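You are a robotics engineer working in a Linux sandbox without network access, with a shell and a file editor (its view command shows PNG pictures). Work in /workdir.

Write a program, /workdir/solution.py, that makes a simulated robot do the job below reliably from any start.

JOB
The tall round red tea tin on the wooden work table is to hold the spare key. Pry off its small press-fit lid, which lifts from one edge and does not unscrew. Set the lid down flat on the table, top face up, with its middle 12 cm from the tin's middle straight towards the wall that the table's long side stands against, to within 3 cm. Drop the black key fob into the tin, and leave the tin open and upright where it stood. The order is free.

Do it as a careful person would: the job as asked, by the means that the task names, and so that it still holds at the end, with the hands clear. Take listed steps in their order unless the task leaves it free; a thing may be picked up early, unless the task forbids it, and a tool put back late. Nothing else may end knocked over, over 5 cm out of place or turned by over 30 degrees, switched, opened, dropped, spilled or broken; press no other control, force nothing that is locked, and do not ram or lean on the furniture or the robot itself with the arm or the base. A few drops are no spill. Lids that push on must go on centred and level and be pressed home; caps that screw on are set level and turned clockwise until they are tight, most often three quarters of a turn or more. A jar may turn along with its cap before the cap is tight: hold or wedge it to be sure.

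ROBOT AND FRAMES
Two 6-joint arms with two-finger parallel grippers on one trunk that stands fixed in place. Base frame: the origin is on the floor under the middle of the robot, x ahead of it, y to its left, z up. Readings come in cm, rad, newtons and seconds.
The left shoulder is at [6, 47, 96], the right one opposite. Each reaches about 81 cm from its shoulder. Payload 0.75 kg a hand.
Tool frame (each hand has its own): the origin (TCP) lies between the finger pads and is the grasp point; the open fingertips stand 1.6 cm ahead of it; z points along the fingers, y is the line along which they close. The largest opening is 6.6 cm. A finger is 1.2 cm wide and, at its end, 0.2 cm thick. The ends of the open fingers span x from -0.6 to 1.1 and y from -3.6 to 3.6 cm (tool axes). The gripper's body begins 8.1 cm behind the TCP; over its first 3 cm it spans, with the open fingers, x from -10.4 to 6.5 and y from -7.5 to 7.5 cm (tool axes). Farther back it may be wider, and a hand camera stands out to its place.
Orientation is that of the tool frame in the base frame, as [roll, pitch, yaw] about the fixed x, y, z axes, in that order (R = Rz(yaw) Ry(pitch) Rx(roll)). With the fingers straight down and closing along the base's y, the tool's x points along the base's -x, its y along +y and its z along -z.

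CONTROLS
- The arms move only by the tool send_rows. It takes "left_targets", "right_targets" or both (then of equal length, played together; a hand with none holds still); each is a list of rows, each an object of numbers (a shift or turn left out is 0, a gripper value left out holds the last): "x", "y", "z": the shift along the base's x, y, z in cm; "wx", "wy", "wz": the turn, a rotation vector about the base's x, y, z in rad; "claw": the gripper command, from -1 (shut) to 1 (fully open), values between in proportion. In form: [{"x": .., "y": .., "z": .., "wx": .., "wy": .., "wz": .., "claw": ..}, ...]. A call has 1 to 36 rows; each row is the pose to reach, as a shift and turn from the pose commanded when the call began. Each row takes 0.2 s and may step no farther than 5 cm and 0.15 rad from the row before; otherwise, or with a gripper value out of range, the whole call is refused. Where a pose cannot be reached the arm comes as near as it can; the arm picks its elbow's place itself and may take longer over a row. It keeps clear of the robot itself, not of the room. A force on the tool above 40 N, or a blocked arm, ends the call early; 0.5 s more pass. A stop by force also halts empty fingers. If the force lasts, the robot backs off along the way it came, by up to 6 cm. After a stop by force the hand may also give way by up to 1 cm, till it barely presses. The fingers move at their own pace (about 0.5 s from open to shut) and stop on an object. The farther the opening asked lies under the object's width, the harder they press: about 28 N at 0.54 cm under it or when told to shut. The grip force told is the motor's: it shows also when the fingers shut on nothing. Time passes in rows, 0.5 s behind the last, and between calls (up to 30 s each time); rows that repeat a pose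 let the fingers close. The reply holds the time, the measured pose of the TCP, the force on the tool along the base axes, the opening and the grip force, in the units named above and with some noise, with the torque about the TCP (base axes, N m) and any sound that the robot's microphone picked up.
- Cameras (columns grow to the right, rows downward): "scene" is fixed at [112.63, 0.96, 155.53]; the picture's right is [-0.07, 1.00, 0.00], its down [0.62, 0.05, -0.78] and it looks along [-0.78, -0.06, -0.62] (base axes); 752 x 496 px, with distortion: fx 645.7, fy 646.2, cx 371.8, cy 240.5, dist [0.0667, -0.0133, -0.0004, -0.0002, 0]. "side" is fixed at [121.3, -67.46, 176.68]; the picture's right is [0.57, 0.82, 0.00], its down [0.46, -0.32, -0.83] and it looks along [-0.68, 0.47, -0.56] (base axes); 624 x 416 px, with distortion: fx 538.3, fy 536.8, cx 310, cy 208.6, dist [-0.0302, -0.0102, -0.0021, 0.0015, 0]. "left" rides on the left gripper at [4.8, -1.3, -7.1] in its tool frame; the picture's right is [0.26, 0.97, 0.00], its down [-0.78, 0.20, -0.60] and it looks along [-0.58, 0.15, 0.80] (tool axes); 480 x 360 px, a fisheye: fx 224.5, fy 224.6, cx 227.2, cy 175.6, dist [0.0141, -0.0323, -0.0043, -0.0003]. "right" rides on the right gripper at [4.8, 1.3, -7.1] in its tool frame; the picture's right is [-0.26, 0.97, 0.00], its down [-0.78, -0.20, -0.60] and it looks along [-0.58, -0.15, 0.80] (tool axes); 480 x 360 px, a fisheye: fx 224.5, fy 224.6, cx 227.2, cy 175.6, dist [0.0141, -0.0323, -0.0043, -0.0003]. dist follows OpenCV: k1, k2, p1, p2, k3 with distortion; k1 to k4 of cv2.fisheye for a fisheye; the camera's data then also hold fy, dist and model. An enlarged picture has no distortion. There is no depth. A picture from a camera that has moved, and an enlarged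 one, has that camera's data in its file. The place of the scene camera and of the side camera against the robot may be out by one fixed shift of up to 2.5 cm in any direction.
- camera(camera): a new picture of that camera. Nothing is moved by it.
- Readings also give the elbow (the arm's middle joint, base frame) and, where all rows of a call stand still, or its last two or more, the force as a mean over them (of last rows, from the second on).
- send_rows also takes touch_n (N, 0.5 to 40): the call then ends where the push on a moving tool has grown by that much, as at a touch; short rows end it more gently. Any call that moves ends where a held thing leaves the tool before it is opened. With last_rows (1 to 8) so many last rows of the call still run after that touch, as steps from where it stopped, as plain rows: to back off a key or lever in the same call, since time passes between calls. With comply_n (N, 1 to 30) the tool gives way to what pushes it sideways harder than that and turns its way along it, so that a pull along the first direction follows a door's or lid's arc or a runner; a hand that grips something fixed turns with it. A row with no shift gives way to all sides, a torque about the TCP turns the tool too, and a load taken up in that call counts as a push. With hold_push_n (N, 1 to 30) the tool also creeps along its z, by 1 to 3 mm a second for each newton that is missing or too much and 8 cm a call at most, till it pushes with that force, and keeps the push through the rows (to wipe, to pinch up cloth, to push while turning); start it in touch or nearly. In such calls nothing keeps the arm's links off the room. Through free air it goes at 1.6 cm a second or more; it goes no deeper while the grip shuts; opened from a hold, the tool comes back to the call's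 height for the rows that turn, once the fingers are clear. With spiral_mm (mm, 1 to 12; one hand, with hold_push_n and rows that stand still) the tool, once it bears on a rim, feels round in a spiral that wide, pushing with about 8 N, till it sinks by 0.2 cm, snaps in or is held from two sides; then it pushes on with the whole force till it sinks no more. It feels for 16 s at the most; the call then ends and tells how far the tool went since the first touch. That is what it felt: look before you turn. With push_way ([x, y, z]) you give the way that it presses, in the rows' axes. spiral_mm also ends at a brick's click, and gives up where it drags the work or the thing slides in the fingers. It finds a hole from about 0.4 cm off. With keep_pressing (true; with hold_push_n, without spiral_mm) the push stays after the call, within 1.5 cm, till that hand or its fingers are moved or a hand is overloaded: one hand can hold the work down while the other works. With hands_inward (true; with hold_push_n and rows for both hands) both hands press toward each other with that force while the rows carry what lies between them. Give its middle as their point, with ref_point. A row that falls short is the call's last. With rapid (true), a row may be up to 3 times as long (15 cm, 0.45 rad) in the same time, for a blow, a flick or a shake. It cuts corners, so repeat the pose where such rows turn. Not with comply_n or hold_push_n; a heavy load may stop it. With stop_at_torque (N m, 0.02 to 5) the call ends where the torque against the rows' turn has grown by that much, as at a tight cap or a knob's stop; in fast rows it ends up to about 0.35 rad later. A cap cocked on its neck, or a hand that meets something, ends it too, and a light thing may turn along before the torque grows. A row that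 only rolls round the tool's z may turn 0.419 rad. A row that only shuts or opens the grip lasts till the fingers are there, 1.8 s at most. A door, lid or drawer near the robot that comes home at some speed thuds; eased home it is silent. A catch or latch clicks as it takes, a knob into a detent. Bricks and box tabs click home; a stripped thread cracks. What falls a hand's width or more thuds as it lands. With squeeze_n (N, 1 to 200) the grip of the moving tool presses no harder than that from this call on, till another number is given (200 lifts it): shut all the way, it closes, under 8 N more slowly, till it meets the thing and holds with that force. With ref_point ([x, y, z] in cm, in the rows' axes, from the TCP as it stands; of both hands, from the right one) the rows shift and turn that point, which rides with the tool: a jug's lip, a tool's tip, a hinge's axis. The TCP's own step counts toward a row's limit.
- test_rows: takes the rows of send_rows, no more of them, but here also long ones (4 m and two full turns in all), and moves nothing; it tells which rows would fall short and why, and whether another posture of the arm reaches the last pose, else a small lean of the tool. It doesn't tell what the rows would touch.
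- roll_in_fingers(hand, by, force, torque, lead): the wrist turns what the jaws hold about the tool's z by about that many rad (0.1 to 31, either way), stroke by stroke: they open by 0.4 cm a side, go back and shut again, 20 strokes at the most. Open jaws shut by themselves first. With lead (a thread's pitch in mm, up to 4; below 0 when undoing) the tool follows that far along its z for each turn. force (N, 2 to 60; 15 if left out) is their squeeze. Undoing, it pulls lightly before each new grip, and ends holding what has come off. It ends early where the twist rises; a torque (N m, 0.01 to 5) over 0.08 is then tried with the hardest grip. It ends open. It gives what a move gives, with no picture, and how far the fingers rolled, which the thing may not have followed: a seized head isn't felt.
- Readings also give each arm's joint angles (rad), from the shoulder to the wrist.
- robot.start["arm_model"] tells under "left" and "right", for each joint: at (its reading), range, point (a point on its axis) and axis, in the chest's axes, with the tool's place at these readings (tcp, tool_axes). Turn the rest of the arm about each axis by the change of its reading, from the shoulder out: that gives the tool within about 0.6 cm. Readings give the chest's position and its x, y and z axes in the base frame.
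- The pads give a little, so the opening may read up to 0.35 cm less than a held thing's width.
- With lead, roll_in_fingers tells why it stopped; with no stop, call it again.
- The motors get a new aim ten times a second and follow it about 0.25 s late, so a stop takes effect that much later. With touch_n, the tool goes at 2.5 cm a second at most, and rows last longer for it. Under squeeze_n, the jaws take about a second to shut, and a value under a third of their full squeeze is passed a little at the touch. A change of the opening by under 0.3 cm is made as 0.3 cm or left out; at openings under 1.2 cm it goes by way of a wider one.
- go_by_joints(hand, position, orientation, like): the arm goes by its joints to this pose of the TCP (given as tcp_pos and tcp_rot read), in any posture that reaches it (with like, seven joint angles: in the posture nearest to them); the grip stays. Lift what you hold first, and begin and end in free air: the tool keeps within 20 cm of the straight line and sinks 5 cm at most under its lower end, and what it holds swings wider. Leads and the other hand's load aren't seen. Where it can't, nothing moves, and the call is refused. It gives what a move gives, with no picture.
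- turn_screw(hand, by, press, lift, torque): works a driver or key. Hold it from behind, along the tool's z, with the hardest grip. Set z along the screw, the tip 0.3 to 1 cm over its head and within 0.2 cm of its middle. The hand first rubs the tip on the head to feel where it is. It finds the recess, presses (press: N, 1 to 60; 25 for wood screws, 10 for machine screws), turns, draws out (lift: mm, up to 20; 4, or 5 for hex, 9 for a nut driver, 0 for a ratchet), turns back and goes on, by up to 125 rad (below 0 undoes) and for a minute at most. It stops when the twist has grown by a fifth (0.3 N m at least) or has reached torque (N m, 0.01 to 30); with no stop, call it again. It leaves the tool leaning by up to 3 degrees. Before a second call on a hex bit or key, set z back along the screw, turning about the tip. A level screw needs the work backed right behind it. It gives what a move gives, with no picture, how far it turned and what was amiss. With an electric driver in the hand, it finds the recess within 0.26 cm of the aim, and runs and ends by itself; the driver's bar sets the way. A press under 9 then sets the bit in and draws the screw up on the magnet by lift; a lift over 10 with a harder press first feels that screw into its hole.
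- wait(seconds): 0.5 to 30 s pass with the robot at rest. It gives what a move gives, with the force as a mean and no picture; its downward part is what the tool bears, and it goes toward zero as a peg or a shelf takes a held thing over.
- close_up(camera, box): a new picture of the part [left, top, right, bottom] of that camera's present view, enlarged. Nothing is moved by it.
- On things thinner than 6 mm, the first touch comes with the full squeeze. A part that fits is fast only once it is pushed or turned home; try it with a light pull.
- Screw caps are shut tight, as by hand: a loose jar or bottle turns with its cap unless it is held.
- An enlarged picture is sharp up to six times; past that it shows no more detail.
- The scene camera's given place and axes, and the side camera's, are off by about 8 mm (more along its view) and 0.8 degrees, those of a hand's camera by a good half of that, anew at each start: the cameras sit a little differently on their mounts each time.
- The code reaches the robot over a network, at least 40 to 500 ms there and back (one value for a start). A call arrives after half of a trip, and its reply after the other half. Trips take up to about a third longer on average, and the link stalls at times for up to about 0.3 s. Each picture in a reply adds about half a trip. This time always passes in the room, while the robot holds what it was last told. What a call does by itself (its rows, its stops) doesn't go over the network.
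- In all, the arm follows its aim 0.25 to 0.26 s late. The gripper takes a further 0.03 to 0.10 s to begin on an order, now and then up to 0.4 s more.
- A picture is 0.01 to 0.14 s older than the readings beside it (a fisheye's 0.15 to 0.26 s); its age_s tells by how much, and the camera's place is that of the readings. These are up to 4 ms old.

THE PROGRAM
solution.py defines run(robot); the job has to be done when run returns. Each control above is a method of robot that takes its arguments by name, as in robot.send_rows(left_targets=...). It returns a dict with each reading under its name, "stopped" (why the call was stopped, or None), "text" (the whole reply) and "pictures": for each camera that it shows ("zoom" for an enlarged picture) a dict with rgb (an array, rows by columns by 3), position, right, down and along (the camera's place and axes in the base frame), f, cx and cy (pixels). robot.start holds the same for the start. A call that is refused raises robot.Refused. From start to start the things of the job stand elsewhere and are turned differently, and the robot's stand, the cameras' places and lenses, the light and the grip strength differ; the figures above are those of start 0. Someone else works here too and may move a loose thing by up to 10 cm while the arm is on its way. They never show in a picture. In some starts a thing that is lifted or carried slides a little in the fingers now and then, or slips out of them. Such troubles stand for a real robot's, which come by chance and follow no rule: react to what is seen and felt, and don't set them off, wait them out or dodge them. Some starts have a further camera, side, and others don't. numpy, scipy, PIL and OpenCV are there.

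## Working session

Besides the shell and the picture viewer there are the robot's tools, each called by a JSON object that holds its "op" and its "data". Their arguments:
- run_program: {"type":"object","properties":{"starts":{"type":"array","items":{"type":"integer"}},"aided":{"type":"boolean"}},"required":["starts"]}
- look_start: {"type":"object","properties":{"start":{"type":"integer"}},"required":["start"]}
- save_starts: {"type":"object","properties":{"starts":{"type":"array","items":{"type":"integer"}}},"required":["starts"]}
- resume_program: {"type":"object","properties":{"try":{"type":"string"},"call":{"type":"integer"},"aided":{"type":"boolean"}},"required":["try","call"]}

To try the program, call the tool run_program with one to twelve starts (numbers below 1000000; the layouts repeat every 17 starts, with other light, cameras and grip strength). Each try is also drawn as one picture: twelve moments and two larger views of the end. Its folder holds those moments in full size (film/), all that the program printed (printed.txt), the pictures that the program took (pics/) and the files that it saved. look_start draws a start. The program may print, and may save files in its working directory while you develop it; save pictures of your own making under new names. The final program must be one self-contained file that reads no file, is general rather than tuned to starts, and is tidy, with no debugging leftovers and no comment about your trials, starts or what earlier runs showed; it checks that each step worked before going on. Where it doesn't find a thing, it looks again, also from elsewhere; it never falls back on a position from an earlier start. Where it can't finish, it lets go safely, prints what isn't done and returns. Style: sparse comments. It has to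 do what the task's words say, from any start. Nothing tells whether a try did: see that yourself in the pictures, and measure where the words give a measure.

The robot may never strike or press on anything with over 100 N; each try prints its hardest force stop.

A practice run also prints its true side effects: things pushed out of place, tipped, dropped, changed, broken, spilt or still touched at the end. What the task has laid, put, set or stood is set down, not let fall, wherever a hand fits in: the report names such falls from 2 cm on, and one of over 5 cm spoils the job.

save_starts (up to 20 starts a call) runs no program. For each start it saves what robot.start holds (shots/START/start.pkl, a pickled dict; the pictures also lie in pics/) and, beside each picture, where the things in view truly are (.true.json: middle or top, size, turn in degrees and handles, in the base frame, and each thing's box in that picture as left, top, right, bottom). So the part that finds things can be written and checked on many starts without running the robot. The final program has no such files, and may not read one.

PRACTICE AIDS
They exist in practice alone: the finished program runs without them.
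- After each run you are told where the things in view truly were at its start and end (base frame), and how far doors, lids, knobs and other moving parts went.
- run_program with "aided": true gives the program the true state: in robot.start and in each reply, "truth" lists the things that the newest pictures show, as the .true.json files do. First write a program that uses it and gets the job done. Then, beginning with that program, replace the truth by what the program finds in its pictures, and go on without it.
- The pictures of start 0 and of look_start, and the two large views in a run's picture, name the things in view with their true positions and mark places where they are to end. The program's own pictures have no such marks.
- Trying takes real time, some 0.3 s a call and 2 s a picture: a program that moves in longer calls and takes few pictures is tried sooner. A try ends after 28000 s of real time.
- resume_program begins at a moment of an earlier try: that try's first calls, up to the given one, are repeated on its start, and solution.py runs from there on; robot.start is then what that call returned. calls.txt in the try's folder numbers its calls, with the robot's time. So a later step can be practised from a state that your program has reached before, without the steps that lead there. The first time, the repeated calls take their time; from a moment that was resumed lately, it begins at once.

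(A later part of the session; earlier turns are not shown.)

```bash
cd /workdir/dev && ls ../runs/007_start2; cat > kin.py <<'E'
import numpy as np
from scipy.spatial.transform import Rotation as Rot
L1,L2,L3,BEND=30.594,30.0,20.0,np.arctan2(6,30)
def Ry(a): c,s=np.cos(a),np.sin(a); return np.array([[c,0,s],[0,1,0],[-s,0,c]])
def Rz(a): c,s=np.cos(a),np.sin(a); return np.array([[c,-s,0],[s,c,0],[0,0,1]])
def fk(q,S):
    el=S+L1*(Rz(q[0])@Ry(q[1]+BEND))[:,2]
    F=Rz(q[0])@Ry(q[1]+q[2]); w=el+L2*F[:,2]
    R=F@Rz(q[3])@Ry(q[4])@Rz(q[5])
    return w+L3*R[:,2],R
def ik(p,R,S,sg=1):
    w=p-L3*R[:,2]-S
    d=np.linalg.norm(w); 
    a=np.arccos((L1**2+d*d-L2**2)/(2*L1*d)); e=np.pi-np.arccos((L1**2+L2**2-d*d)/(2*L1*L2))
    q0=np.arctan2(w[1],w[0]); q1=np.arctan2(np.hypot(w[0],w[1]),w[2])-a-BEND; q2=e+BEND
    M=(Rz(q0)@Ry(q1+q2)).T@R
    return np.array([q0,q1,q2,np.arctan2(sg*M[1,2],sg*M[0,2]),sg*np.arccos(M[2,2]),np.arctan2(sg*M[2,1],-sg*M[2,0])])
def canon(q7,h):
    q=np.array(q7)[[0,1,3,4,5,6]]
    return q*([-1,1,1,-1,1,-1] if h=='left' else 1)
E
python3 - <<'E'
import pickle
from kin import *
np.set_printoptions(precision=1,suppress=True,linewidth=200)
S=np.array([6,47,96.])
for st in (2,5):
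    log,m=pickle.load(open(f'../runs/007_start{st}/fric.pkl','rb'))
    prev=None;out=[]
    for i,l in enumerate(log):
        q=canon(l['q'],'left'); p,R=fk(q,S); Rm=Rot.from_euler('xyz',l['r']).as_matrix()
        qm=ik(np.array(l['p']),Rm,S); qc=ik(l['pc'],l['Rc'],S)
        if prev is not None and st==2 and (i<14 or 27<i<40 or 54<i<64): print(i,'fk-p mm',(p-l['p'])*10,'qm-q',(qm-q)*1e3,'cmd-q',(qc-qm)*1e3,'dq',(qm-prev)*1e3,l['stop'] or '')
        if prev is not None: out.append(np.r_[qc-qm,qm-prev,i%2])
        prev=qm
    out=np.array(out)*1e3
    for seg in (slice(1,25),slice(27,51),slice(53,77)):
        o=out[seg]
        print(st,'lag+',np.array([np.median(o[o[:,6+j]>4,j]) for j in range(6)]),'sd',np.array([np.std(o[o[:,6+j]>4,j]) for j in range(6)]),'lag-',np.array([np.median(o[o[:,6+j]<-4,j]) for j in range(6)]),'sd',np.array([np.std(o[o[:,6+j]<-4,j]) for j in range(6)]))
E
```

```text
calls.txt
film
film.png
fric.pkl
pics
printed.txt
solution.py
1 fk-p mm [ 0.4 -0.3 -0.5] qm-q [ 0.5 -3.1  3.  -1.4 -2.3  1. ] cmd-q [-0.5  6.3 -7.6  8.4  4.3 -7.2] dq [-0.2 -0.3  2.4  0.7 -4.1 -1.4] 
2 fk-p mm [ 0.1 -0.4 -0.6] qm-q [ 0.4 -1.5  0.2  0.4  0.6  0. ] cmd-q [ -7.7   2.1 -17.6  17.9   4.3 -19.5] dq [-11.1   1.6 -21.7  37.9  12.8 -35.9] 
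3 fk-p mm [ 0.1 -0.4 -0.2] qm-q [ 0.5 -2.1  2.7  0.3 -2.8 -2.7] cmd-q [ -3.1   6.2  -0.5  14.   -5.2 -13.2] dq [ 63.2  -0.7  49.5 -96.2 -74.4 104.3] 
4 fk-p mm [ 0.3  0.2 -0.3] qm-q [-1.3 -1.3  1.2  1.8 -1.3 -3.2] cmd-q [ -6.9 -21.1  -5.5  15.1   7.8 -14.8] dq [-62.8  -8.2  38.4  54.6  11.5 -75.5] 
5 fk-p mm [ 0.2 -0.  -0.1] qm-q [ 0.5 -1.4  1.6 -1.7 -1.6  0.4] cmd-q [ -3.9   6.  -17.6  18.4   4.  -14.3] dq [ 24.8  -0.  -39.5  93.4  55.8  -5.5] 
6 fk-p mm [ 0.7 -0.2  0.2] qm-q [-0.8 -2.3  3.6  1.3 -1.5 -3. ] cmd-q [  0.5   8.7 -13.4   2.   -3.2  -2.2] dq [   5.7   15.1   -0.1 -108.   -56.    26.6] 
7 fk-p mm [ 0.6 -0.1  0.1] qm-q [-0.4 -1.5  1.9 -0.8  0.3 -2.2] cmd-q [ -7.1  -9.6 -18.9  11.3   7.   -9.7] dq [-26.5   0.8  -5.7  30.9  52.8 -34.2] 
8 fk-p mm [ 0.6 -0.6  0.4] qm-q [-0.7 -1.3  2.5  2.2  1.1 -2.4] cmd-q [ -8.8 -21.4 -20.1  21.4   5.3 -19.1] dq [ -89.3   -8.8  -16.4  199.9   50.8 -196.2] 
9 fk-p mm [ 0.6 -0.2  0.3] qm-q [-0.2 -1.8  3.2 -0.5 -1.   0.1] cmd-q [  2.1  12.3 -21.9   4.5   7.9   0.6] dq [ 130.5   34.6  -60.4 -229.7    3.9  184.5] 
10 fk-p mm [ 0.  -0.5 -0.2] qm-q [ 0.7 -1.5  1.5  0.2 -0.9 -1.7] cmd-q [ -4.7 -21.7  -1.1  12.3  -4.6  -7. ] dq [  1.9   0.3  38.3 -15.3 -53.9  59.1] 
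11 fk-p mm [ 0.5 -1.   0.3] qm-q [ 0.3 -2.7  3.8  2.2 -0.1 -1.2] cmd-q [ -6.  -20.8  -3.5  10.9   1.  -11.6] dq [ -80.4 -112.2  124.3  115.9  -38.2  -43.5] 
12 fk-p mm [ 0.3  0.2 -0.1] qm-q [-0.2 -0.8  1.  -1.4 -1.   0.7] cmd-q [ -1.3   7.4 -20.1   8.8   6.5 -10.3] dq [  23.5   84.8 -162.7  -94.5   92.1    4. ] 
13 fk-p mm [ 0.2 -0.4 -0.6] qm-q [ 1.  -2.3  1.4 -1.5 -0.7 -0.8] cmd-q [-2.5 -2.5 -4.4 10.1 -1.2 -9. ] dq [ 59.2   0.6  49.4 -35.1 -64.8  47.5] 
28 fk-p mm [ 0.4 -0.3 -0.2] qm-q [-0.1 -1.5  1.8  0.4  0.5 -1.3] cmd-q [ -1.1   5.9 -12.7  -3.    4.9   0.4] dq [ -17.3   96.    -0.7   87.1   26.9 -191.2] 
29 fk-p mm [ 0.6  0.1 -0.8] qm-q [-1.2 -2.3  1.   0.2  1.6 -2.4] cmd-q [  3.7 -26.7 -11.3 -13.2   4.9  11.7] dq [ 23.8 -89.8  53.2 -66.2 -89.9 161.8] 
30 fk-p mm [ 0.9  0.3 -0.4] qm-q [-1.6 -3.2  4.2  2.2 -1.1 -2.9] cmd-q [  3.1   1.4 -29.3 -13.5  13.2  11.5] dq [  1.6  -0.9 -40.8 -37.   32.2  11.6] 
31 fk-p mm [ 0.4 -0.8 -0.3] qm-q [ 0.3 -1.5  1.8  1.7  1.8 -3.5] cmd-q [ -1.1 -26.8 -21.1  -9.7   6.7   8.2] dq [-11.1 -59.3 -16.4 -36.4   5.9 151.4] 
32 fk-p mm [ 0.3  0.5 -0.3] qm-q [-1.3 -0.7  0.5  1.   0.4 -1.5] cmd-q [  5.4   8.  -24.4  -8.3   6.1  -3.2] dq [ 39.4  83.8 -91.3  -2.8  44.6 -21. ] 
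33 fk-p mm [ 0.2 -0.3 -0.5] qm-q [ 0.1 -1.9  1.9  1.7 -0.9 -1.8] cmd-q [-2.7 -6.7 -9.7 -2.   4.  -4.5] dq [ -35.5   -1.2  104.3  108.8  -27.3 -162.2] 
34 fk-p mm [0.9 0.3 0.3] qm-q [-1.6 -2.6  5.1  1.6 -1.2 -2.8] cmd-q [ -2.7  11.  -29.5 -11.   13.4   2.4] dq [-46.8  -0.6 -82.7 -50.2  86.7  30. ] 
35 fk-p mm [ 0.3 -0.6 -1. ] qm-q [ 0.6 -2.8  1.  -0.5  0.3 -1.8] cmd-q [  6.1 -27.1  -4.5  -0.1  -1.4  -2.2] dq [  64.3  -64.3  171.9   72.9 -157.5  -58. ] 
36 fk-p mm [ 0.4 -0.5  0.2] qm-q [ 0.1 -1.4  2.9  1.   0.1 -0.7] cmd-q [ -5.   12.5 -30.9 -11.1  16.8   4.3] dq [-10.5  46.4 -92.1 -30.5  64.8  62.1] 
37 fk-p mm [ 0.6 -0.4 -1.1] qm-q [-0.6 -2.8  1.8  1.5  2.1 -3.1] cmd-q [ -1.3 -27.6 -10.8  -8.7   1.3   9.1] dq [  -9.7   -4.4  110.9   86.5   -4.  -226.4] 
38 fk-p mm [ 0.3 -0.3 -0.1] qm-q [-0.1 -1.   1.5  0.5  0.6  0. ] cmd-q [  3.3  12.5 -33.1 -10.5  13.1  11.2] dq [   0.5   27.8 -175.3 -148.1   44.5  211.1] 
39 fk-p mm [ 0.4 -0.1  0.1] qm-q [-0.6 -0.7  1.9  1.4  0.7 -1.9] cmd-q [  4.7 -25.9 -10.3  -2.5   1.6   4.5] dq [ 17.5 -10.7  77.4  32.  -32.8  14. ] 
55 fk-p mm [ 0.1 -0.1 -0.1] qm-q [ 0.8 -1.3  1.5 -2.3 -1.6  2.8] cmd-q [-16.8   5.4  -9.9  41.7  -8.4 -54.4] dq [-124.8  -60.6    2.   325.7    1.5 -373.1] 
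56 fk-p mm [ 0.5 -0.4 -0.3] qm-q [ 1.5 -2.8  1.8 -0.7  0.6  1.5] cmd-q [ -6.7  21.6 -16.7  16.7  -9.6 -24. ] dq [  66.6   28.5  -71.7 -197.3   72.2  242.7] 
57 fk-p mm [ 0.8 -0.1 -0.2] qm-q [-0.3 -3.3  2.9 -1.2 -0.3  1.8] cmd-q [-14.8  12.8  -2.6  37.1 -13.1 -47.2] dq [-135.7   -2.5    3.1  229.4  -13.  -284.8] 
58 fk-p mm [ 0.1 -0.3 -0.3] qm-q [ 1.8 -2.3  1.7 -2.6 -1.8  2.6] cmd-q [ -7.6  22.3 -22.6  23.3  -3.4 -35.3] dq [ 28.1   1.1 -30.2 -32.4  15.6  39.9] 
59 fk-p mm [ 0.5  0.3 -0.3] qm-q [-0.7 -2.4  0.9 -1.6  1.6 -0.5] cmd-q [-11.7   3.9  -5.2  29.5 -12.  -43.3] dq [ 57.5 -17.1  58.2 -67.  -26.7  95.9] 
60 fk-p mm [ 0.4 -0.1 -0.4] qm-q [ 0.7 -2.7  1.  -1.4  1.7  2.1] cmd-q [ -7.4  23.8 -19.3  16.   -6.4 -22.8] dq [ 15.4  44.7 -88.9 -41.8  53.1  60.6] 
61 fk-p mm [ 0.9 -0.7  0.4] qm-q [ 0.3 -1.1  2.4  3.1  0.7 -5.1] cmd-q [-14.3   3.7  -7.5  28.2  -8.1 -38.4] dq [ -76.4   -9.3   25.4   67.5   -1.  -136.2] 
62 fk-p mm [ 0.5 -0.5 -0.5] qm-q [ 1.8 -4.   2.4 -1.3  0.1  2. ] cmd-q [ -6.7   5.1  -6.9  20.8 -13.  -26. ] dq [ 38.5 -25.   35.  -39.4 -35.6  57.1] 
63 fk-p mm [0.7 0.1 0.2] qm-q [-0.9 -1.4  2.8 -0.5 -2.  -0.5] cmd-q [ -6.9  17.4 -15.7  17.6 -14.2 -23.6] dq [ 119.3   99.6  -55.6 -228.2  -28.1  308.6] 
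2 lag+ [-1.6  9.5 -2.1 15.4  6.5 -6. ] sd [1.7 2.1 2.7 3.9 2.8 3.9] lag- [ -7.7 -21.4 -20.1   8.8  -2.3 -14.8] sd [1.9 2.3 2.9 4.2 3.5 3.9]
2 lag+ [ 3.7 11.8 -9.7 -3.  13.2  8.2] sd [1.4 2.4 3.8 2.5 4.1 3.1] lag- [ -2.6 -26.5 -29.4 -11.1   2.3  -0.3] sd [1.4 1.7 3.7 1.8 4.4 4. ]
2 lag+ [ -7.4  22.8  -4.8  33.2  -7.1 -26. ] sd [3.3 3.9 2.6 6.9 5.4 9.6] lag- [-13.8   4.5 -18.4  20.8 -13.6 -38.5] sd [2.5 2.3 2.8 7.4 3.  7.7]
5 lag+ [ -7.   12.4  -2.2  25.5   1.9 -18.3] sd [1.8 4.1 4.4 2.4 4.9 4.1] lag- [-11.7 -22.8 -17.4  19.1  -5.6 -26.4] sd [1.6 3.3 5.3 3.9 4.8 2.9]
5 lag+ [  0.4  18.3 -14.8  -3.8  18.7   6.7] sd [1.3 1.5 3.5 2.8 4.2 4.4] lag- [ -3.4 -22.3 -32.7 -11.1  11.8  -2.1] sd [1.6 2.3 4.6 3.7 2.6 2.3]
5 lag+ [-13.   31.5  -2.3  43.  -10.5 -43.5] sd [ 3.7  3.4  3.1 11.4  5.2 14.2] lag- [-19.2   4.1 -19.6  30.9 -20.5 -54.8] sd [ 4.   3.   3.1 12.   6.2 14.1]
```

```bash
cd /workdir/dev && cat > p_kin.py <<'E'
import cv2
import numpy as np
from scipy import ndimage
from scipy.optimize import least_squares
from scipy.spatial.transform import Rotation

UP = np.array([0.0, 0.0, 1.0])
UPPER_ARM, FOREARM, HAND, ELBOW_BEND = 30.594, 30.0, 20.0, np.arctan2(6, 30)


def unit(v):
    v = np.asarray(v, float)
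    return v / np.linalg.norm(v, axis=-1, keepdims=True)


def turn(vector):
    return Rotation.from_rotvec(vector).as_matrix()


def turn_between(start, end):
    return Rotation.from_matrix(end @ start.T).as_rotvec()


def rot_y(a):
    c, s = np.cos(a), np.sin(a)
    return np.array([[c, 0, s], [0, 1, 0], [-s, 0, c]])


def rot_z(a):
    c, s = np.cos(a), np.sin(a)
    return np.array([[c, -s, 0], [s, c, 0], [0, 0, 1]])


def leaning(azimuth, lean, flipped=False):
    """Tool axes with the fingers leaning from straight down towards the azimuth and closing level.
    The hand camera is under the fingers, or over them if flipped."""
    return rot_z(azimuth) @ rot_y(np.pi - lean) @ rot_z(np.pi * flipped)


def forward(q, shoulder):
    """TCP, tool axes and elbow for the joint angles q."""
    elbow = shoulder + UPPER_ARM * (rot_z(q[0]) @ rot_y(q[1] + ELBOW_BEND))[:, 2]
    forearm = rot_z(q[0]) @ rot_y(q[1] + q[2])
    axes = forearm @ rot_z(q[3]) @ rot_y(q[4]) @ rot_z(q[5])
    return elbow + FOREARM * forearm[:, 2] + HAND * axes[:, 2], axes, elbow


def inverse(p, axes, shoulder):
    """Joint angles with the elbow up and the wrist bent forwards; None if out of reach."""
    w = p - HAND * axes[:, 2] - shoulder
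    d = np.linalg.norm(w)
    if not 10 < d < UPPER_ARM + FOREARM:
        return None
    lift = np.arccos((UPPER_ARM ** 2 + d * d - FOREARM ** 2) / (2 * UPPER_ARM * d))
    fold = np.pi - np.arccos((UPPER_ARM ** 2 + FOREARM ** 2 - d * d) / (2 * UPPER_ARM * FOREARM))
    q0 = np.arctan2(w[1], w[0])
    q1 = np.arctan2(np.hypot(w[0], w[1]), w[2]) - lift - ELBOW_BEND
    q2 = fold + ELBOW_BEND
    m = (rot_z(q0) @ rot_y(q1 + q2)).T @ axes
    return np.array([q0, q1, q2, np.arctan2(m[1, 2], m[0, 2]), np.arccos(np.clip(m[2, 2], -1, 1)),
                     np.arctan2(m[2, 1], -m[2, 0])])


E
cat > p_arm0.py <<'E'
class Arm:
    PLAY = np.array([2.0, 13.0, 7.0, 3.0, 3.0, 3.5]) * 1e-3

    def __init__(self, robot, hand):
        self.robot, self.hand = robot, hand
        self.shoulder = np.array(robot.start["arm_model"][hand]["point"][1]) + robot.start["chest position"]
        self.lag = np.zeros(6)
        self.read(robot.start)

    def read(self, reply):
        self.reply = reply
        self.p = np.array(reply[self.hand + "_tcp_pos"], float)
        self.axes = Rotation.from_euler("xyz", reply[self.hand + "_tcp_rot"]).as_matrix()
        self.opening = reply[self.hand + "_opening"]
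        self.q = inverse(self.p, self.axes, self.shoulder)

    def play(self, q):
        reach = np.linalg.norm((forward(q, self.shoulder)[0] - self.shoulder)[:2])
        return self.PLAY * [1, np.clip(reach / 47, 0.6, 1.25), 1, 1, 1, 1]

    def follow(self, path, claw=None, **options):
        for first in range(0, len(path), 35):
            part = path[first:first + 35]
            q0, lag = self.q, self.lag.copy()
            p0, axes0, _ = forward(q0 + lag, self.shoulder)
            rows, last = [], q0
            for q in part:
                way = np.sign(q - last) * (np.abs(q - last) > 1.5e-3)
                lag = np.where(way == 0, lag, way * np.maximum(self.play(q), way * lag))
                last = np.where(way == 0, last, q)
                p, axes, _ = forward(q + lag, self.shoulder)
                rows.append(dict(zip(("x", "y", "z", "wx", "wy", "wz"),
                                     map(float, np.r_[p - p0, turn_between(axes0, axes)]))))
            if claw is not None:
                rows[0]["claw"] = claw
            self.read(self.robot.send_rows(**{self.hand + "_targets": rows}, **options))
            moved = self.q - q0
            play = self.play(self.q)
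            if self.reply["stopped"]:
                self.lag = np.zeros(6)
                return False
            stuck = np.abs(moved) < 2.5e-3
            self.lag = np.where(stuck, np.clip(lag + part[-1] - self.q, -2 * play, 2 * play),
                                np.where(lag * moved > 0, np.sign(lag) * play, np.clip(lag, -play, play)))
        return True

    def line(self, p, axes=None, step=1.5, swing=0.07, **options):
        axes = self.axes if axes is None else axes
        w = turn_between(self.axes, axes)
        n = int(np.ceil(max(np.linalg.norm(p - self.p) / step, np.linalg.norm(w) / swing, 1)))
        path = [inverse(self.p + (p - self.p) * k / n, turn(w * k / n) @ self.axes, self.shoulder) for k in range(1, n + 1)]
        return self.follow(path, **options)

    def settle(self, p, axes, tol=0.12, tries=6):
        for i in range(tries):
            e, w = np.linalg.norm(p - self.p), np.linalg.norm(turn_between(self.axes, axes))
            print('   settle', i, np.round(p - self.p, 2), round(w, 3), np.round(self.lag * 1e3))
            if e < tol and w < 0.015:
                break
            self.line(p, axes, step=0.8)

    def swing(self, q):
        n = 2
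        while True:
            path = [self.q + (q - self.q) * k / n for k in range(n + 1)]
            poses = [forward(x, self.shoulder) for x in path]
            if all(np.linalg.norm(a[0] - b[0]) < 2.8 and np.linalg.norm(turn_between(a[1], b[1])) < 0.1 for a, b in zip(poses, poses[1:])):
                return self.follow(path[1:])
            n += 1

    def grip(self, claw):
        self.read(self.robot.send_rows(**{self.hand + "_targets": [{"claw": claw}] * 2}))

def truth(rep,name):
    for t in rep['truth']:
        if t['name']==name: return t
def pin(pic,P):
    P=np.atleast_2d(P)-pic['position']
    c=np.column_stack([P@pic['right'],P@pic['down'],P@pic['along']])
    return np.column_stack([pic['f']*c[:,0]/c[:,2]+pic['cx'],pic['f']*c[:,1]/c[:,2]+pic['cy']])
import pickle,time
E
cat > e5.py <<'E'
def run(robot):
    t0=time.time()
    a=Arm(robot,'left'); D=[]
    tin=np.array(truth(robot.start,'round red tea caddy')['centre']); fob=truth(robot.start,'key fob'); F=np.array(fob['centre'])
    sc=robot.start['pictures']['scene']
    def rec(tag,r,key): D.append(dict(tag=tag,pic=r['pictures'][key],p=a.p,R=a.axes,open=a.opening,truth=r.get('truth')))
    def go(p,R):
        a.swing(inverse(p,R,a.shoulder)); a.settle(p,R)
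    def hand(tag,box=(60,0,420,300)):
        rec(tag,robot.camera(camera='left'),'left'); rec(tag+'_z',robot.close_up(camera='left',box=list(box)),'zoom')
    for i,R in enumerate((leaning(0,0.0),leaning(-1.57,0.),leaning(-.1,1.1))):
        P=np.array([42,22,108.]); go(P,R)
        u,v=pin(sc,P-9*R[:,2])[0]; w=165
        rec(f'grip{i}',robot.close_up(camera='scene',box=[int(u-w),int(max(0,v-w*.9)),int(u+w),int(max(0,v-w*.9)+w*1.8)]),'zoom')
    go(np.array([45,28,104.]),leaning(-.4,0.1))
    for c in (1,0.5,0,-.5,-1):
        a.grip(c); rec(f'fing{c}',robot.close_up(camera='left',box=[100,40,380,300]),'zoom')
    a.grip(1)
    az=np.arctan2(tin[1]-47,tin[0]-6)
    R=leaning(az,.55); top=tin+[0,0,9.7]
    for d in (14,8,4):
        go(top-d*R[:,2],R); hand(f'tin{d}')
    go(top-14*R[:,2],R)
    R=leaning(az+.4,.9); go(top-16*R[:,2],R); go(top-16*R[:,2]-[0,0,10],R); hand('tinside',(110,0,370,260))
    go(top-16*R[:,2]+[0,0,3],R)
    print(time.time()-t0)
    pickle.dump(D,open('data.pkl','wb'))
E
cat p_kin.py p_arm0.py e5.py > ../solution.py
```

```text
(no output)
```

{"op": "run_program", "data": {"starts": [5], "aided": true}}

```text
start 5: the program ran to its end; ended at 57 s after 58 calls; force stops 0; side effects: none; picture: runs/008_start5/film.png
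truly, at the start (base frame, cm): round red tea caddy middle [52.7, 9.2, 87.3], turned -180.0 degrees; round red tea caddy lid middle [52.7, 9.2, 95.9], turned -180.0 degrees; work table top [105.0, 35.5, 78.0], turned -180.0 degrees; key fob middle [48.5, -0.5, 78.7], turned 17.0 degrees
truly, at the end (base frame, cm): round red tea caddy middle [52.7, 9.2, 87.3], turned -180.0 degrees; round red tea caddy lid middle [52.7, 9.2, 95.9], turned -180.0 degrees; work table top [105.0, 35.5, 78.0], turned -180.0 degrees; key fob middle [48.5, -0.5, 78.7], turned 17.0 degrees; round caddy top [52.7, 9.2, 78.4], turned -180.0 degrees
truly, parts that move: bristles turns from -50 (shut) to 50 (open) degrees: -0.9 at the start, -0.9 to -0.9 on the way, -0.9 at the end; bristles turns from -50 (shut) to 50 (open) degrees: 0 at the start, 0 to 0 on the way, 0 at the end; bristles turns from -50 (shut) to 50 (open) degrees: -0.9 at the start, -0.9 to -0.9 on the way, -0.9 at the end; bristles turns from -50 (shut) to 50 (open) degrees: 0 at the start, 0 to 0 on the way, 0 at the end; bristles turns from -50 (shut) to 50 (open) degrees: -0.9 at the start, -0.9 to -0.9 on the way, -0.9 at the end; bristles turns from -50 (shut) to 50 (open) degrees: 0 at the start, 0 to 0 on the way, 0 at the end; bristles turns from -50 (shut) to 50 (open) degrees: -0.9 at the start, -0.9 to -0.9 on the way, -0.9 at the end; bristles turns from -50 (shut) to 50 (open) degrees: -0.9 at the start, -0.9 to -0.9 on the way, -0.9 at the end
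   settle 0 [ 0.14 -0.12  0.26] 0.006 [ 2. 12. -7.  0. -3.  4.]
   settle 1 [-0.05  0.01  0.09] 0.007 [-2. 12. -7.  3.  3. -4.]
   settle 0 [ 0.18  0.   -0.96] 0.027 [ -2. -12.  -7.  -3.   3.   4.]
   settle 1 [-0.23 -0.08  0.34] 0.007 [ -2. -20.   7.   3.  -3.  -4.]
   settle 2 [0.04 0.09 0.52] 0.012 [ -2. -24.   7.  -3.   6.  -4.]
   settle 3 [-0.08  0.02  0.03] 0.008 [ -0. -24.  -7.   3.   3.   4.]
   settle 0 [0.11 0.1  0.19] 0.022 [ -2. -12.   7.   3.  -3.  -4.]
   settle 1 [0.1  0.01 0.04] 0.008 [  2. -12.   7.   3.  -3.  -4.]
   settle 0 [-0.08 -0.15 -0.18] 0.013 [ 2. 12. -7. -3.  3.  4.]
   settle 1 [ 0.01 -0.06  0.01] 0.006 [-2. 12. -5.  3.  3.  4.]
   settle 0 [-0.08 -0.07  0.38] 0.009 [-2. 15. -7. -3. -3.  4.]
   settle 1 [-0.1   0.09  0.15] 0.002 [ -2. -19.  -7.   3.   6.  -4.]
   settle 2 [-0.04  0.02  0.21] 0.007 [ -0. -24.   8.   3.   3.  -4.]
   settle 3 [-0.01  0.04  0.23] 0.008 [  4. -28.   8.  -6.  -4.  -4.]
   settle 4 [0.08 0.07 0.03] 0.006 [  4. -15.   6.  -3.  -3.   4.]
   settle 0 [ 0.2  -0.33 -0.57] 0.016 [ 1. 15.  7.  3. -3. -4.]
   settle 1 [0.09 0.1  0.  ] 0.007 [-2. 15. -7.  3.  3. -4.]
   settle 2 [-0.05  0.03  0.06] 0.009 [ 2. 13.  8. -3. -3.  4.]
   settle 0 [-0.04 -0.24  0.25] 0.005 [-4. 16. -7.  3. -3. -4.]
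   settle 1 [-0.08  0.17 -0.09] 0.002 [-2. 16. -7.  1.  3. -3.]
   settle 2 [0.03 0.01 0.25] 0.007 [  2. -20.   7.  -3.  -6.  -3.]
   settle 3 [-0.09 -0.19  0.34] 0.009 [ -0. -24.   7.   3.  -3.  -4.]
   settle 4 [-0.1   0.14 -0.15] 0.005 [ -2. -26.  -7.  -3.  -3.   5.]
   settle 5 [0.07 0.18 0.02] 0.009 [  1. -27.   7.  -3.  -3.   4.]
   settle 0 [-0.2   0.07 -0.28] 0.01 [  4. -15.  14.   3.   3.   4.]
   settle 1 [ 0.    0.01 -0.05] 0.008 [  2. -15.   7.  -3.  -3.  -5.]
   settle 0 [ 0.12  0.02 -0.4 ] 0.017 [ -2. -13.   7.   3.  -3.  -4.]
   settle 1 [ 0.11 -0.04  0.01] 0.008 [  2. -13.   7.  -6.  -3.   4.]
   settle 0 [-0.07 -0.33 -0.47] 0.013 [ 2. 13.  7.  3. -3. -4.]
   settle 1 [ 0.05 -0.    0.09] 0.003 [-2. 13. -7. -3.  3.  4.]
   settle 0 [-0.11  0.53  0.5 ] 0.012 [  0. -14.  -7.  -3.   3.   4.]
   settle 1 [-0.02 -0.1  -0.08] 0.01 [  2. -13.   7.   3.   3.  -4.]
   settle 2 [ 0.11 -0.    0.09] 0.013 [  1. -13.   9.  -3.  -6.   4.]
   settle 3 [-0.17 -0.16 -0.21] 0.009 [ -1. -12.  11.   3.  -6.  -4.]
   settle 4 [ 0.03 -0.04  0.05] 0.004 [-2. 16.  7. -3. -3.  7.]
114.4148018360138
```

```bash
cd /workdir/dev; python3 - <<'E'
import pickle,cv2,numpy as np
D={d['tag']:d for d in pickle.load(open('../runs/008_start5/data.pkl','rb'))}
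for k,d in D.items(): print(k,d['pic']['rgb'].shape,d['pic']['f'],d['pic']['cx'],d['pic']['cy'],d['open'])
def pin(pic,P):
    P=np.atleast_2d(P)-pic['position']
    c=np.column_stack([P@pic['right'],P@pic['down'],P@pic['along']])
    return np.column_stack([pic['f']*c[:,0]/c[:,2]+pic['cx'],pic['f']*c[:,1]/c[:,2]+pic['cy']])
ims=[]
for i in range(3):
    d=D[f'grip{i}']; im=(255*np.clip(d['pic']['rgb'][:,:,::-1]/255.*1.6,0,1)**.6).astype(np.uint8).copy()
    for P,c in [((0,y,1.6),(0,255,0)) for y in (-3.3,3.3)]+[((x,y,z),(0,0,255)) for x in (0,) for y in (-7.5,7.5) for z in (-8.1,-11.1)]+[((x,0,z),(255,0,0)) for x in (-10.4,6.5) for z in (-8.1,-11.1)]+[((4.8,-1.3,-7.1),(0,255,255)),((0,0,-20),(255,0,255))]:
        u,v=pin(d['pic'],d['p']+d['R']@np.array(P))[0]; cv2.circle(im,(int(u),int(v)),3,c,-1)
    ims.append(im[:,80:680])
cv2.imwrite('../pics/t.png',np.hstack(ims))
E
```

```text
grip0 (497, 752, 3) 946.9 168.1 401.5 6.59
grip1 (497, 752, 3) 946.9 168.1 401.5 6.59
grip2 (497, 752, 3) 947.2 187.9 401.5 6.59
fing1 (480, 480, 3) 275.5 207.5 253.9 6.59
fing0.5 (480, 480, 3) 275.5 207.5 253.9 5.0
fing0 (480, 480, 3) 275.5 207.5 253.9 3.31
fing-0.5 (480, 480, 3) 275.5 207.5 253.9 1.69
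fing-1 (480, 480, 3) 275.5 207.5 253.9 0.0
tin14 (360, 480, 3) 224.5 227.2 175.6 6.59
tin14_z (480, 480, 3) 111.9 239.8 239.8 6.59
tin8 (360, 480, 3) 224.5 227.2 175.6 6.59
tin8_z (480, 480, 3) 111.9 239.8 239.8 6.59
tin4 (360, 480, 3) 224.5 227.2 175.6 6.59
tin4_z (480, 480, 3) 111.9 239.8 239.8 6.59
tinside (360, 480, 3) 224.5 227.2 175.6 6.59
tinside_z (480, 480, 3) 258.7 203.7 349.4 6.59
```

View /workdir/pics/t.png

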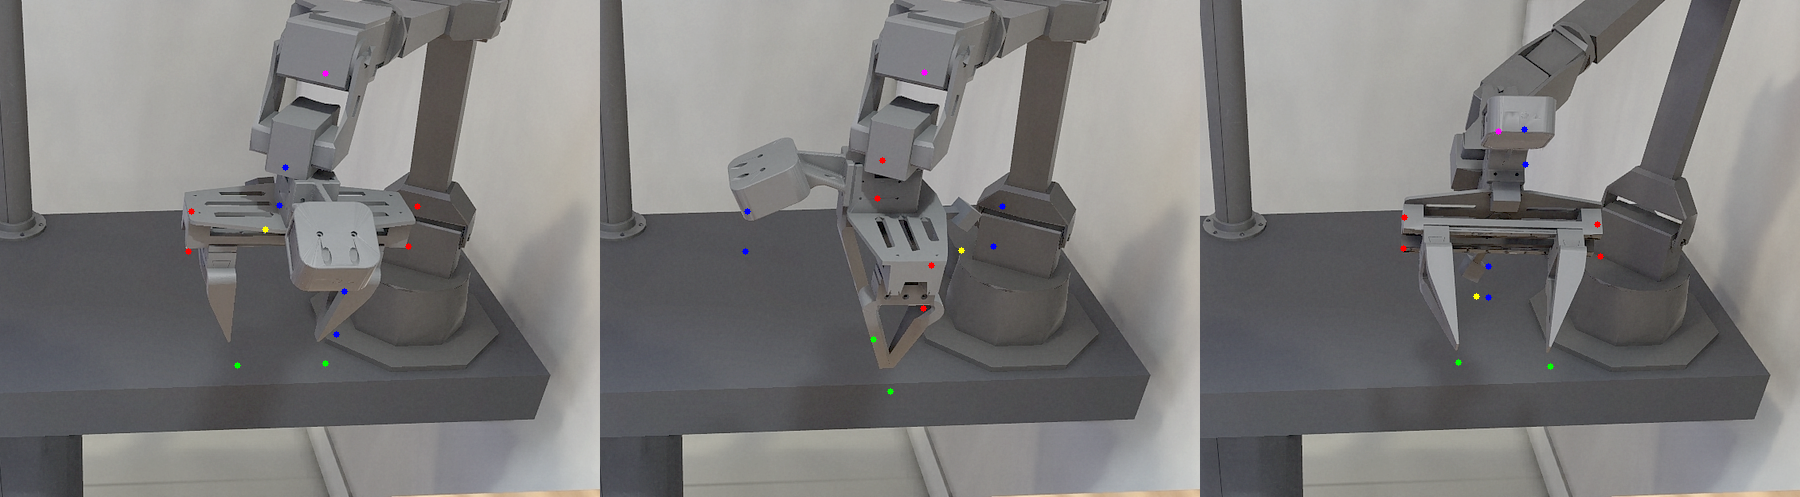

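```bash
cd /workdir/dev; python3 - <<'E'
import pickle,cv2,numpy as np
D={d['tag']:d for d in pickle.load(open('../runs/008_start5/data.pkl','rb'))}
def pin(pic,P):
    P=np.atleast_2d(P)-pic['position']
    c=np.column_stack([P@pic['right'],P@pic['down'],P@pic['along']])
    return np.column_stack([pic['f']*c[:,0]/c[:,2]+pic['cx'],pic['f']*c[:,1]/c[:,2]+pic['cy']])
ims=[]
for k in ['fing1','fing0','fing-1','tin14_z','tin4_z','tinside_z']:
    d=D[k]; im=(255*np.clip(d['pic']['rgb'][:,:,::-1]/255.,0,1)**.7).astype(np.uint8).copy()
    o=d['open']/2
    for P in [(x,y,1.6) for y in (-o,o) for x in (-.6,1.1)]:
        u,v=pin(d['pic'],d['p']+d['R']@np.array(P))[0]; cv2.circle(im,(int(u),int(v)),2,(0,255,0),-1)
    a=np.linspace(0,6.28,30)
    for r,z in ((2.7,97),(4.4,78)):
        for u,v in pin(d['pic'],np.c_[52.7+r*np.cos(a),9.2+r*np.sin(a),z+0*a]): cv2.circle(im,(int(u),int(v)),1,(255,255,0),-1)
    ims.append(im)
cv2.imwrite('../pics/t.png',np.vstack([np.hstack(ims[:3]),np.hstack(ims[3:])]))
E
```

```text
(no output)
```

View /workdir/pics/t.png

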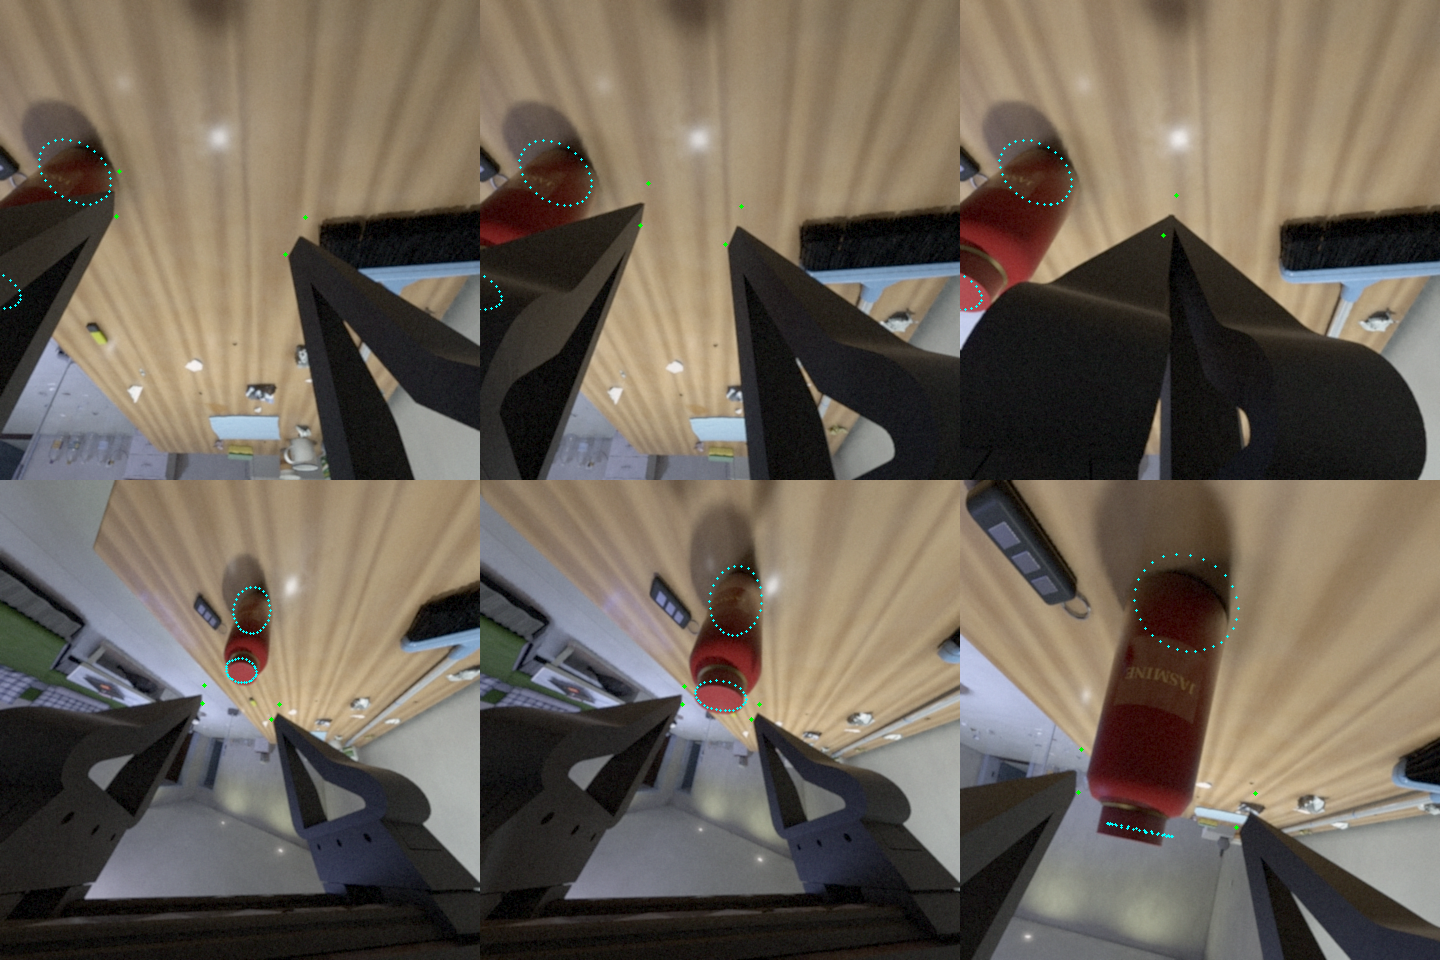

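```bash
cd /workdir/dev; cat > p_cam.py <<'E'
class View:
    """A picture with its camera model."""

    def __init__(self, picture):
        self.rgb = np.asarray(picture["rgb"], np.float32)
        self.origin = np.array(picture["position"], float)
        self.axes = np.column_stack([picture["right"], picture["down"], picture["along"]])
        self.focal = np.array([picture["f"], picture.get("fy", picture["f"])], float)
        self.centre = np.array([picture["cx"], picture["cy"]], float)
        self.model, self.dist = picture.get("model"), picture.get("dist")
        self.size = np.array(self.rgb.shape[1::-1])

    def project(self, points):
        c = (np.asarray(points, float) - self.origin) @ self.axes
        depth = np.maximum(c[..., 2:], 1e-3)
        xy = c[..., :2] / depth
        r2 = np.minimum((xy ** 2).sum(-1, keepdims=True), 1e6)
        if self.model == "fisheye":
            r = np.sqrt(r2) + 1e-9
            a = np.arctan(r)
            xy = xy / np.linalg.norm(xy + 1e-12, axis=-1, keepdims=True) * a * np.polyval([*self.dist[::-1], 1], a * a)
        elif self.model:
            k1, k2, p1, p2, k3 = self.dist
            r2 = np.minimum(r2, 1.5)
            mixed = 2 * (xy @ [p2, p1])[..., None]
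            xy = xy * (np.polyval([k3, k2, k1, 1], r2) + mixed) + r2 * [p2, p1]
        return np.where(c[..., 2:] > 0.5, xy * self.focal + self.centre, -1e4)

    def inside(self, uv, margin=1):
        return ((uv >= margin) & (uv <= self.size - 1 - margin)).all(-1)


def sample(image, uv):
    flat = uv.reshape(-1, 2)
    return ndimage.map_coordinates(image, [flat[:, 1], flat[:, 0]], order=1, mode="nearest").reshape(uv.shape[:-1])


E
cat p_kin.py p_cam.py > m0.py; python3 - <<'E'
from m0 import *
import pickle,json
def topdown(v,z,x=(-25,130),y=(-75,80),s=4):
    X,Y=np.meshgrid(np.arange(x[1],x[0],-1/s),np.arange(y[1],y[0],-1/s),indexing='ij')
    uv=v.project(np.stack([X,Y,0*X+z],-1)).astype(np.float32)
    im=cv2.remap(v.rgb,uv[...,0],uv[...,1],cv2.INTER_LINEAR)
    im=(255*(im[:,:,::-1]/255)**.5).astype(np.uint8).copy()
    for g in range(-70,130,10):
        cv2.line(im,(0,int((x[1]-g)*s)),(im.shape[1],int((x[1]-g)*s)),(0,160,0) if g else (0,0,255),1) if g<=30 else 0
    for yy in (-47,47): cv2.circle(im,(int((y[1]-yy)*s),int((x[1]-6)*s)),4,(0,255,255),1)
    return im[300:]
ims=[]
for st in (0,5,16,2):
    d=pickle.load(open(f'../shots/{st}/start.pkl','rb'))
    ims.append(topdown(View(d['pictures']['scene']),83.3))
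cv2.imwrite('../pics/t.png',np.vstack([np.hstack(ims[:2]),np.hstack(ims[2:])]))
# finger tips, enlarged
D={d['tag']:d for d in pickle.load(open('../runs/008_start5/data.pkl','rb'))}
d=D['fing0.5']; im=(255*(d['pic']['rgb'][:,:,::-1]/255.)**.5).astype(np.uint8)
a=cv2.resize(im[170:370,40:380],None,fx=3,fy=3,interpolation=cv2.INTER_CUBIC)
d=D['tinside_z']; im=(255*(d['pic']['rgb'][:,:,::-1]/255.)**.6).astype(np.uint8)
b=cv2.resize(im[270:390,110:260],None,fx=5,fy=5,interpolation=cv2.INTER_CUBIC)
cv2.imwrite('../pics/t2.png',np.hstack([a,b]))
E
```

```text
(no output)
```

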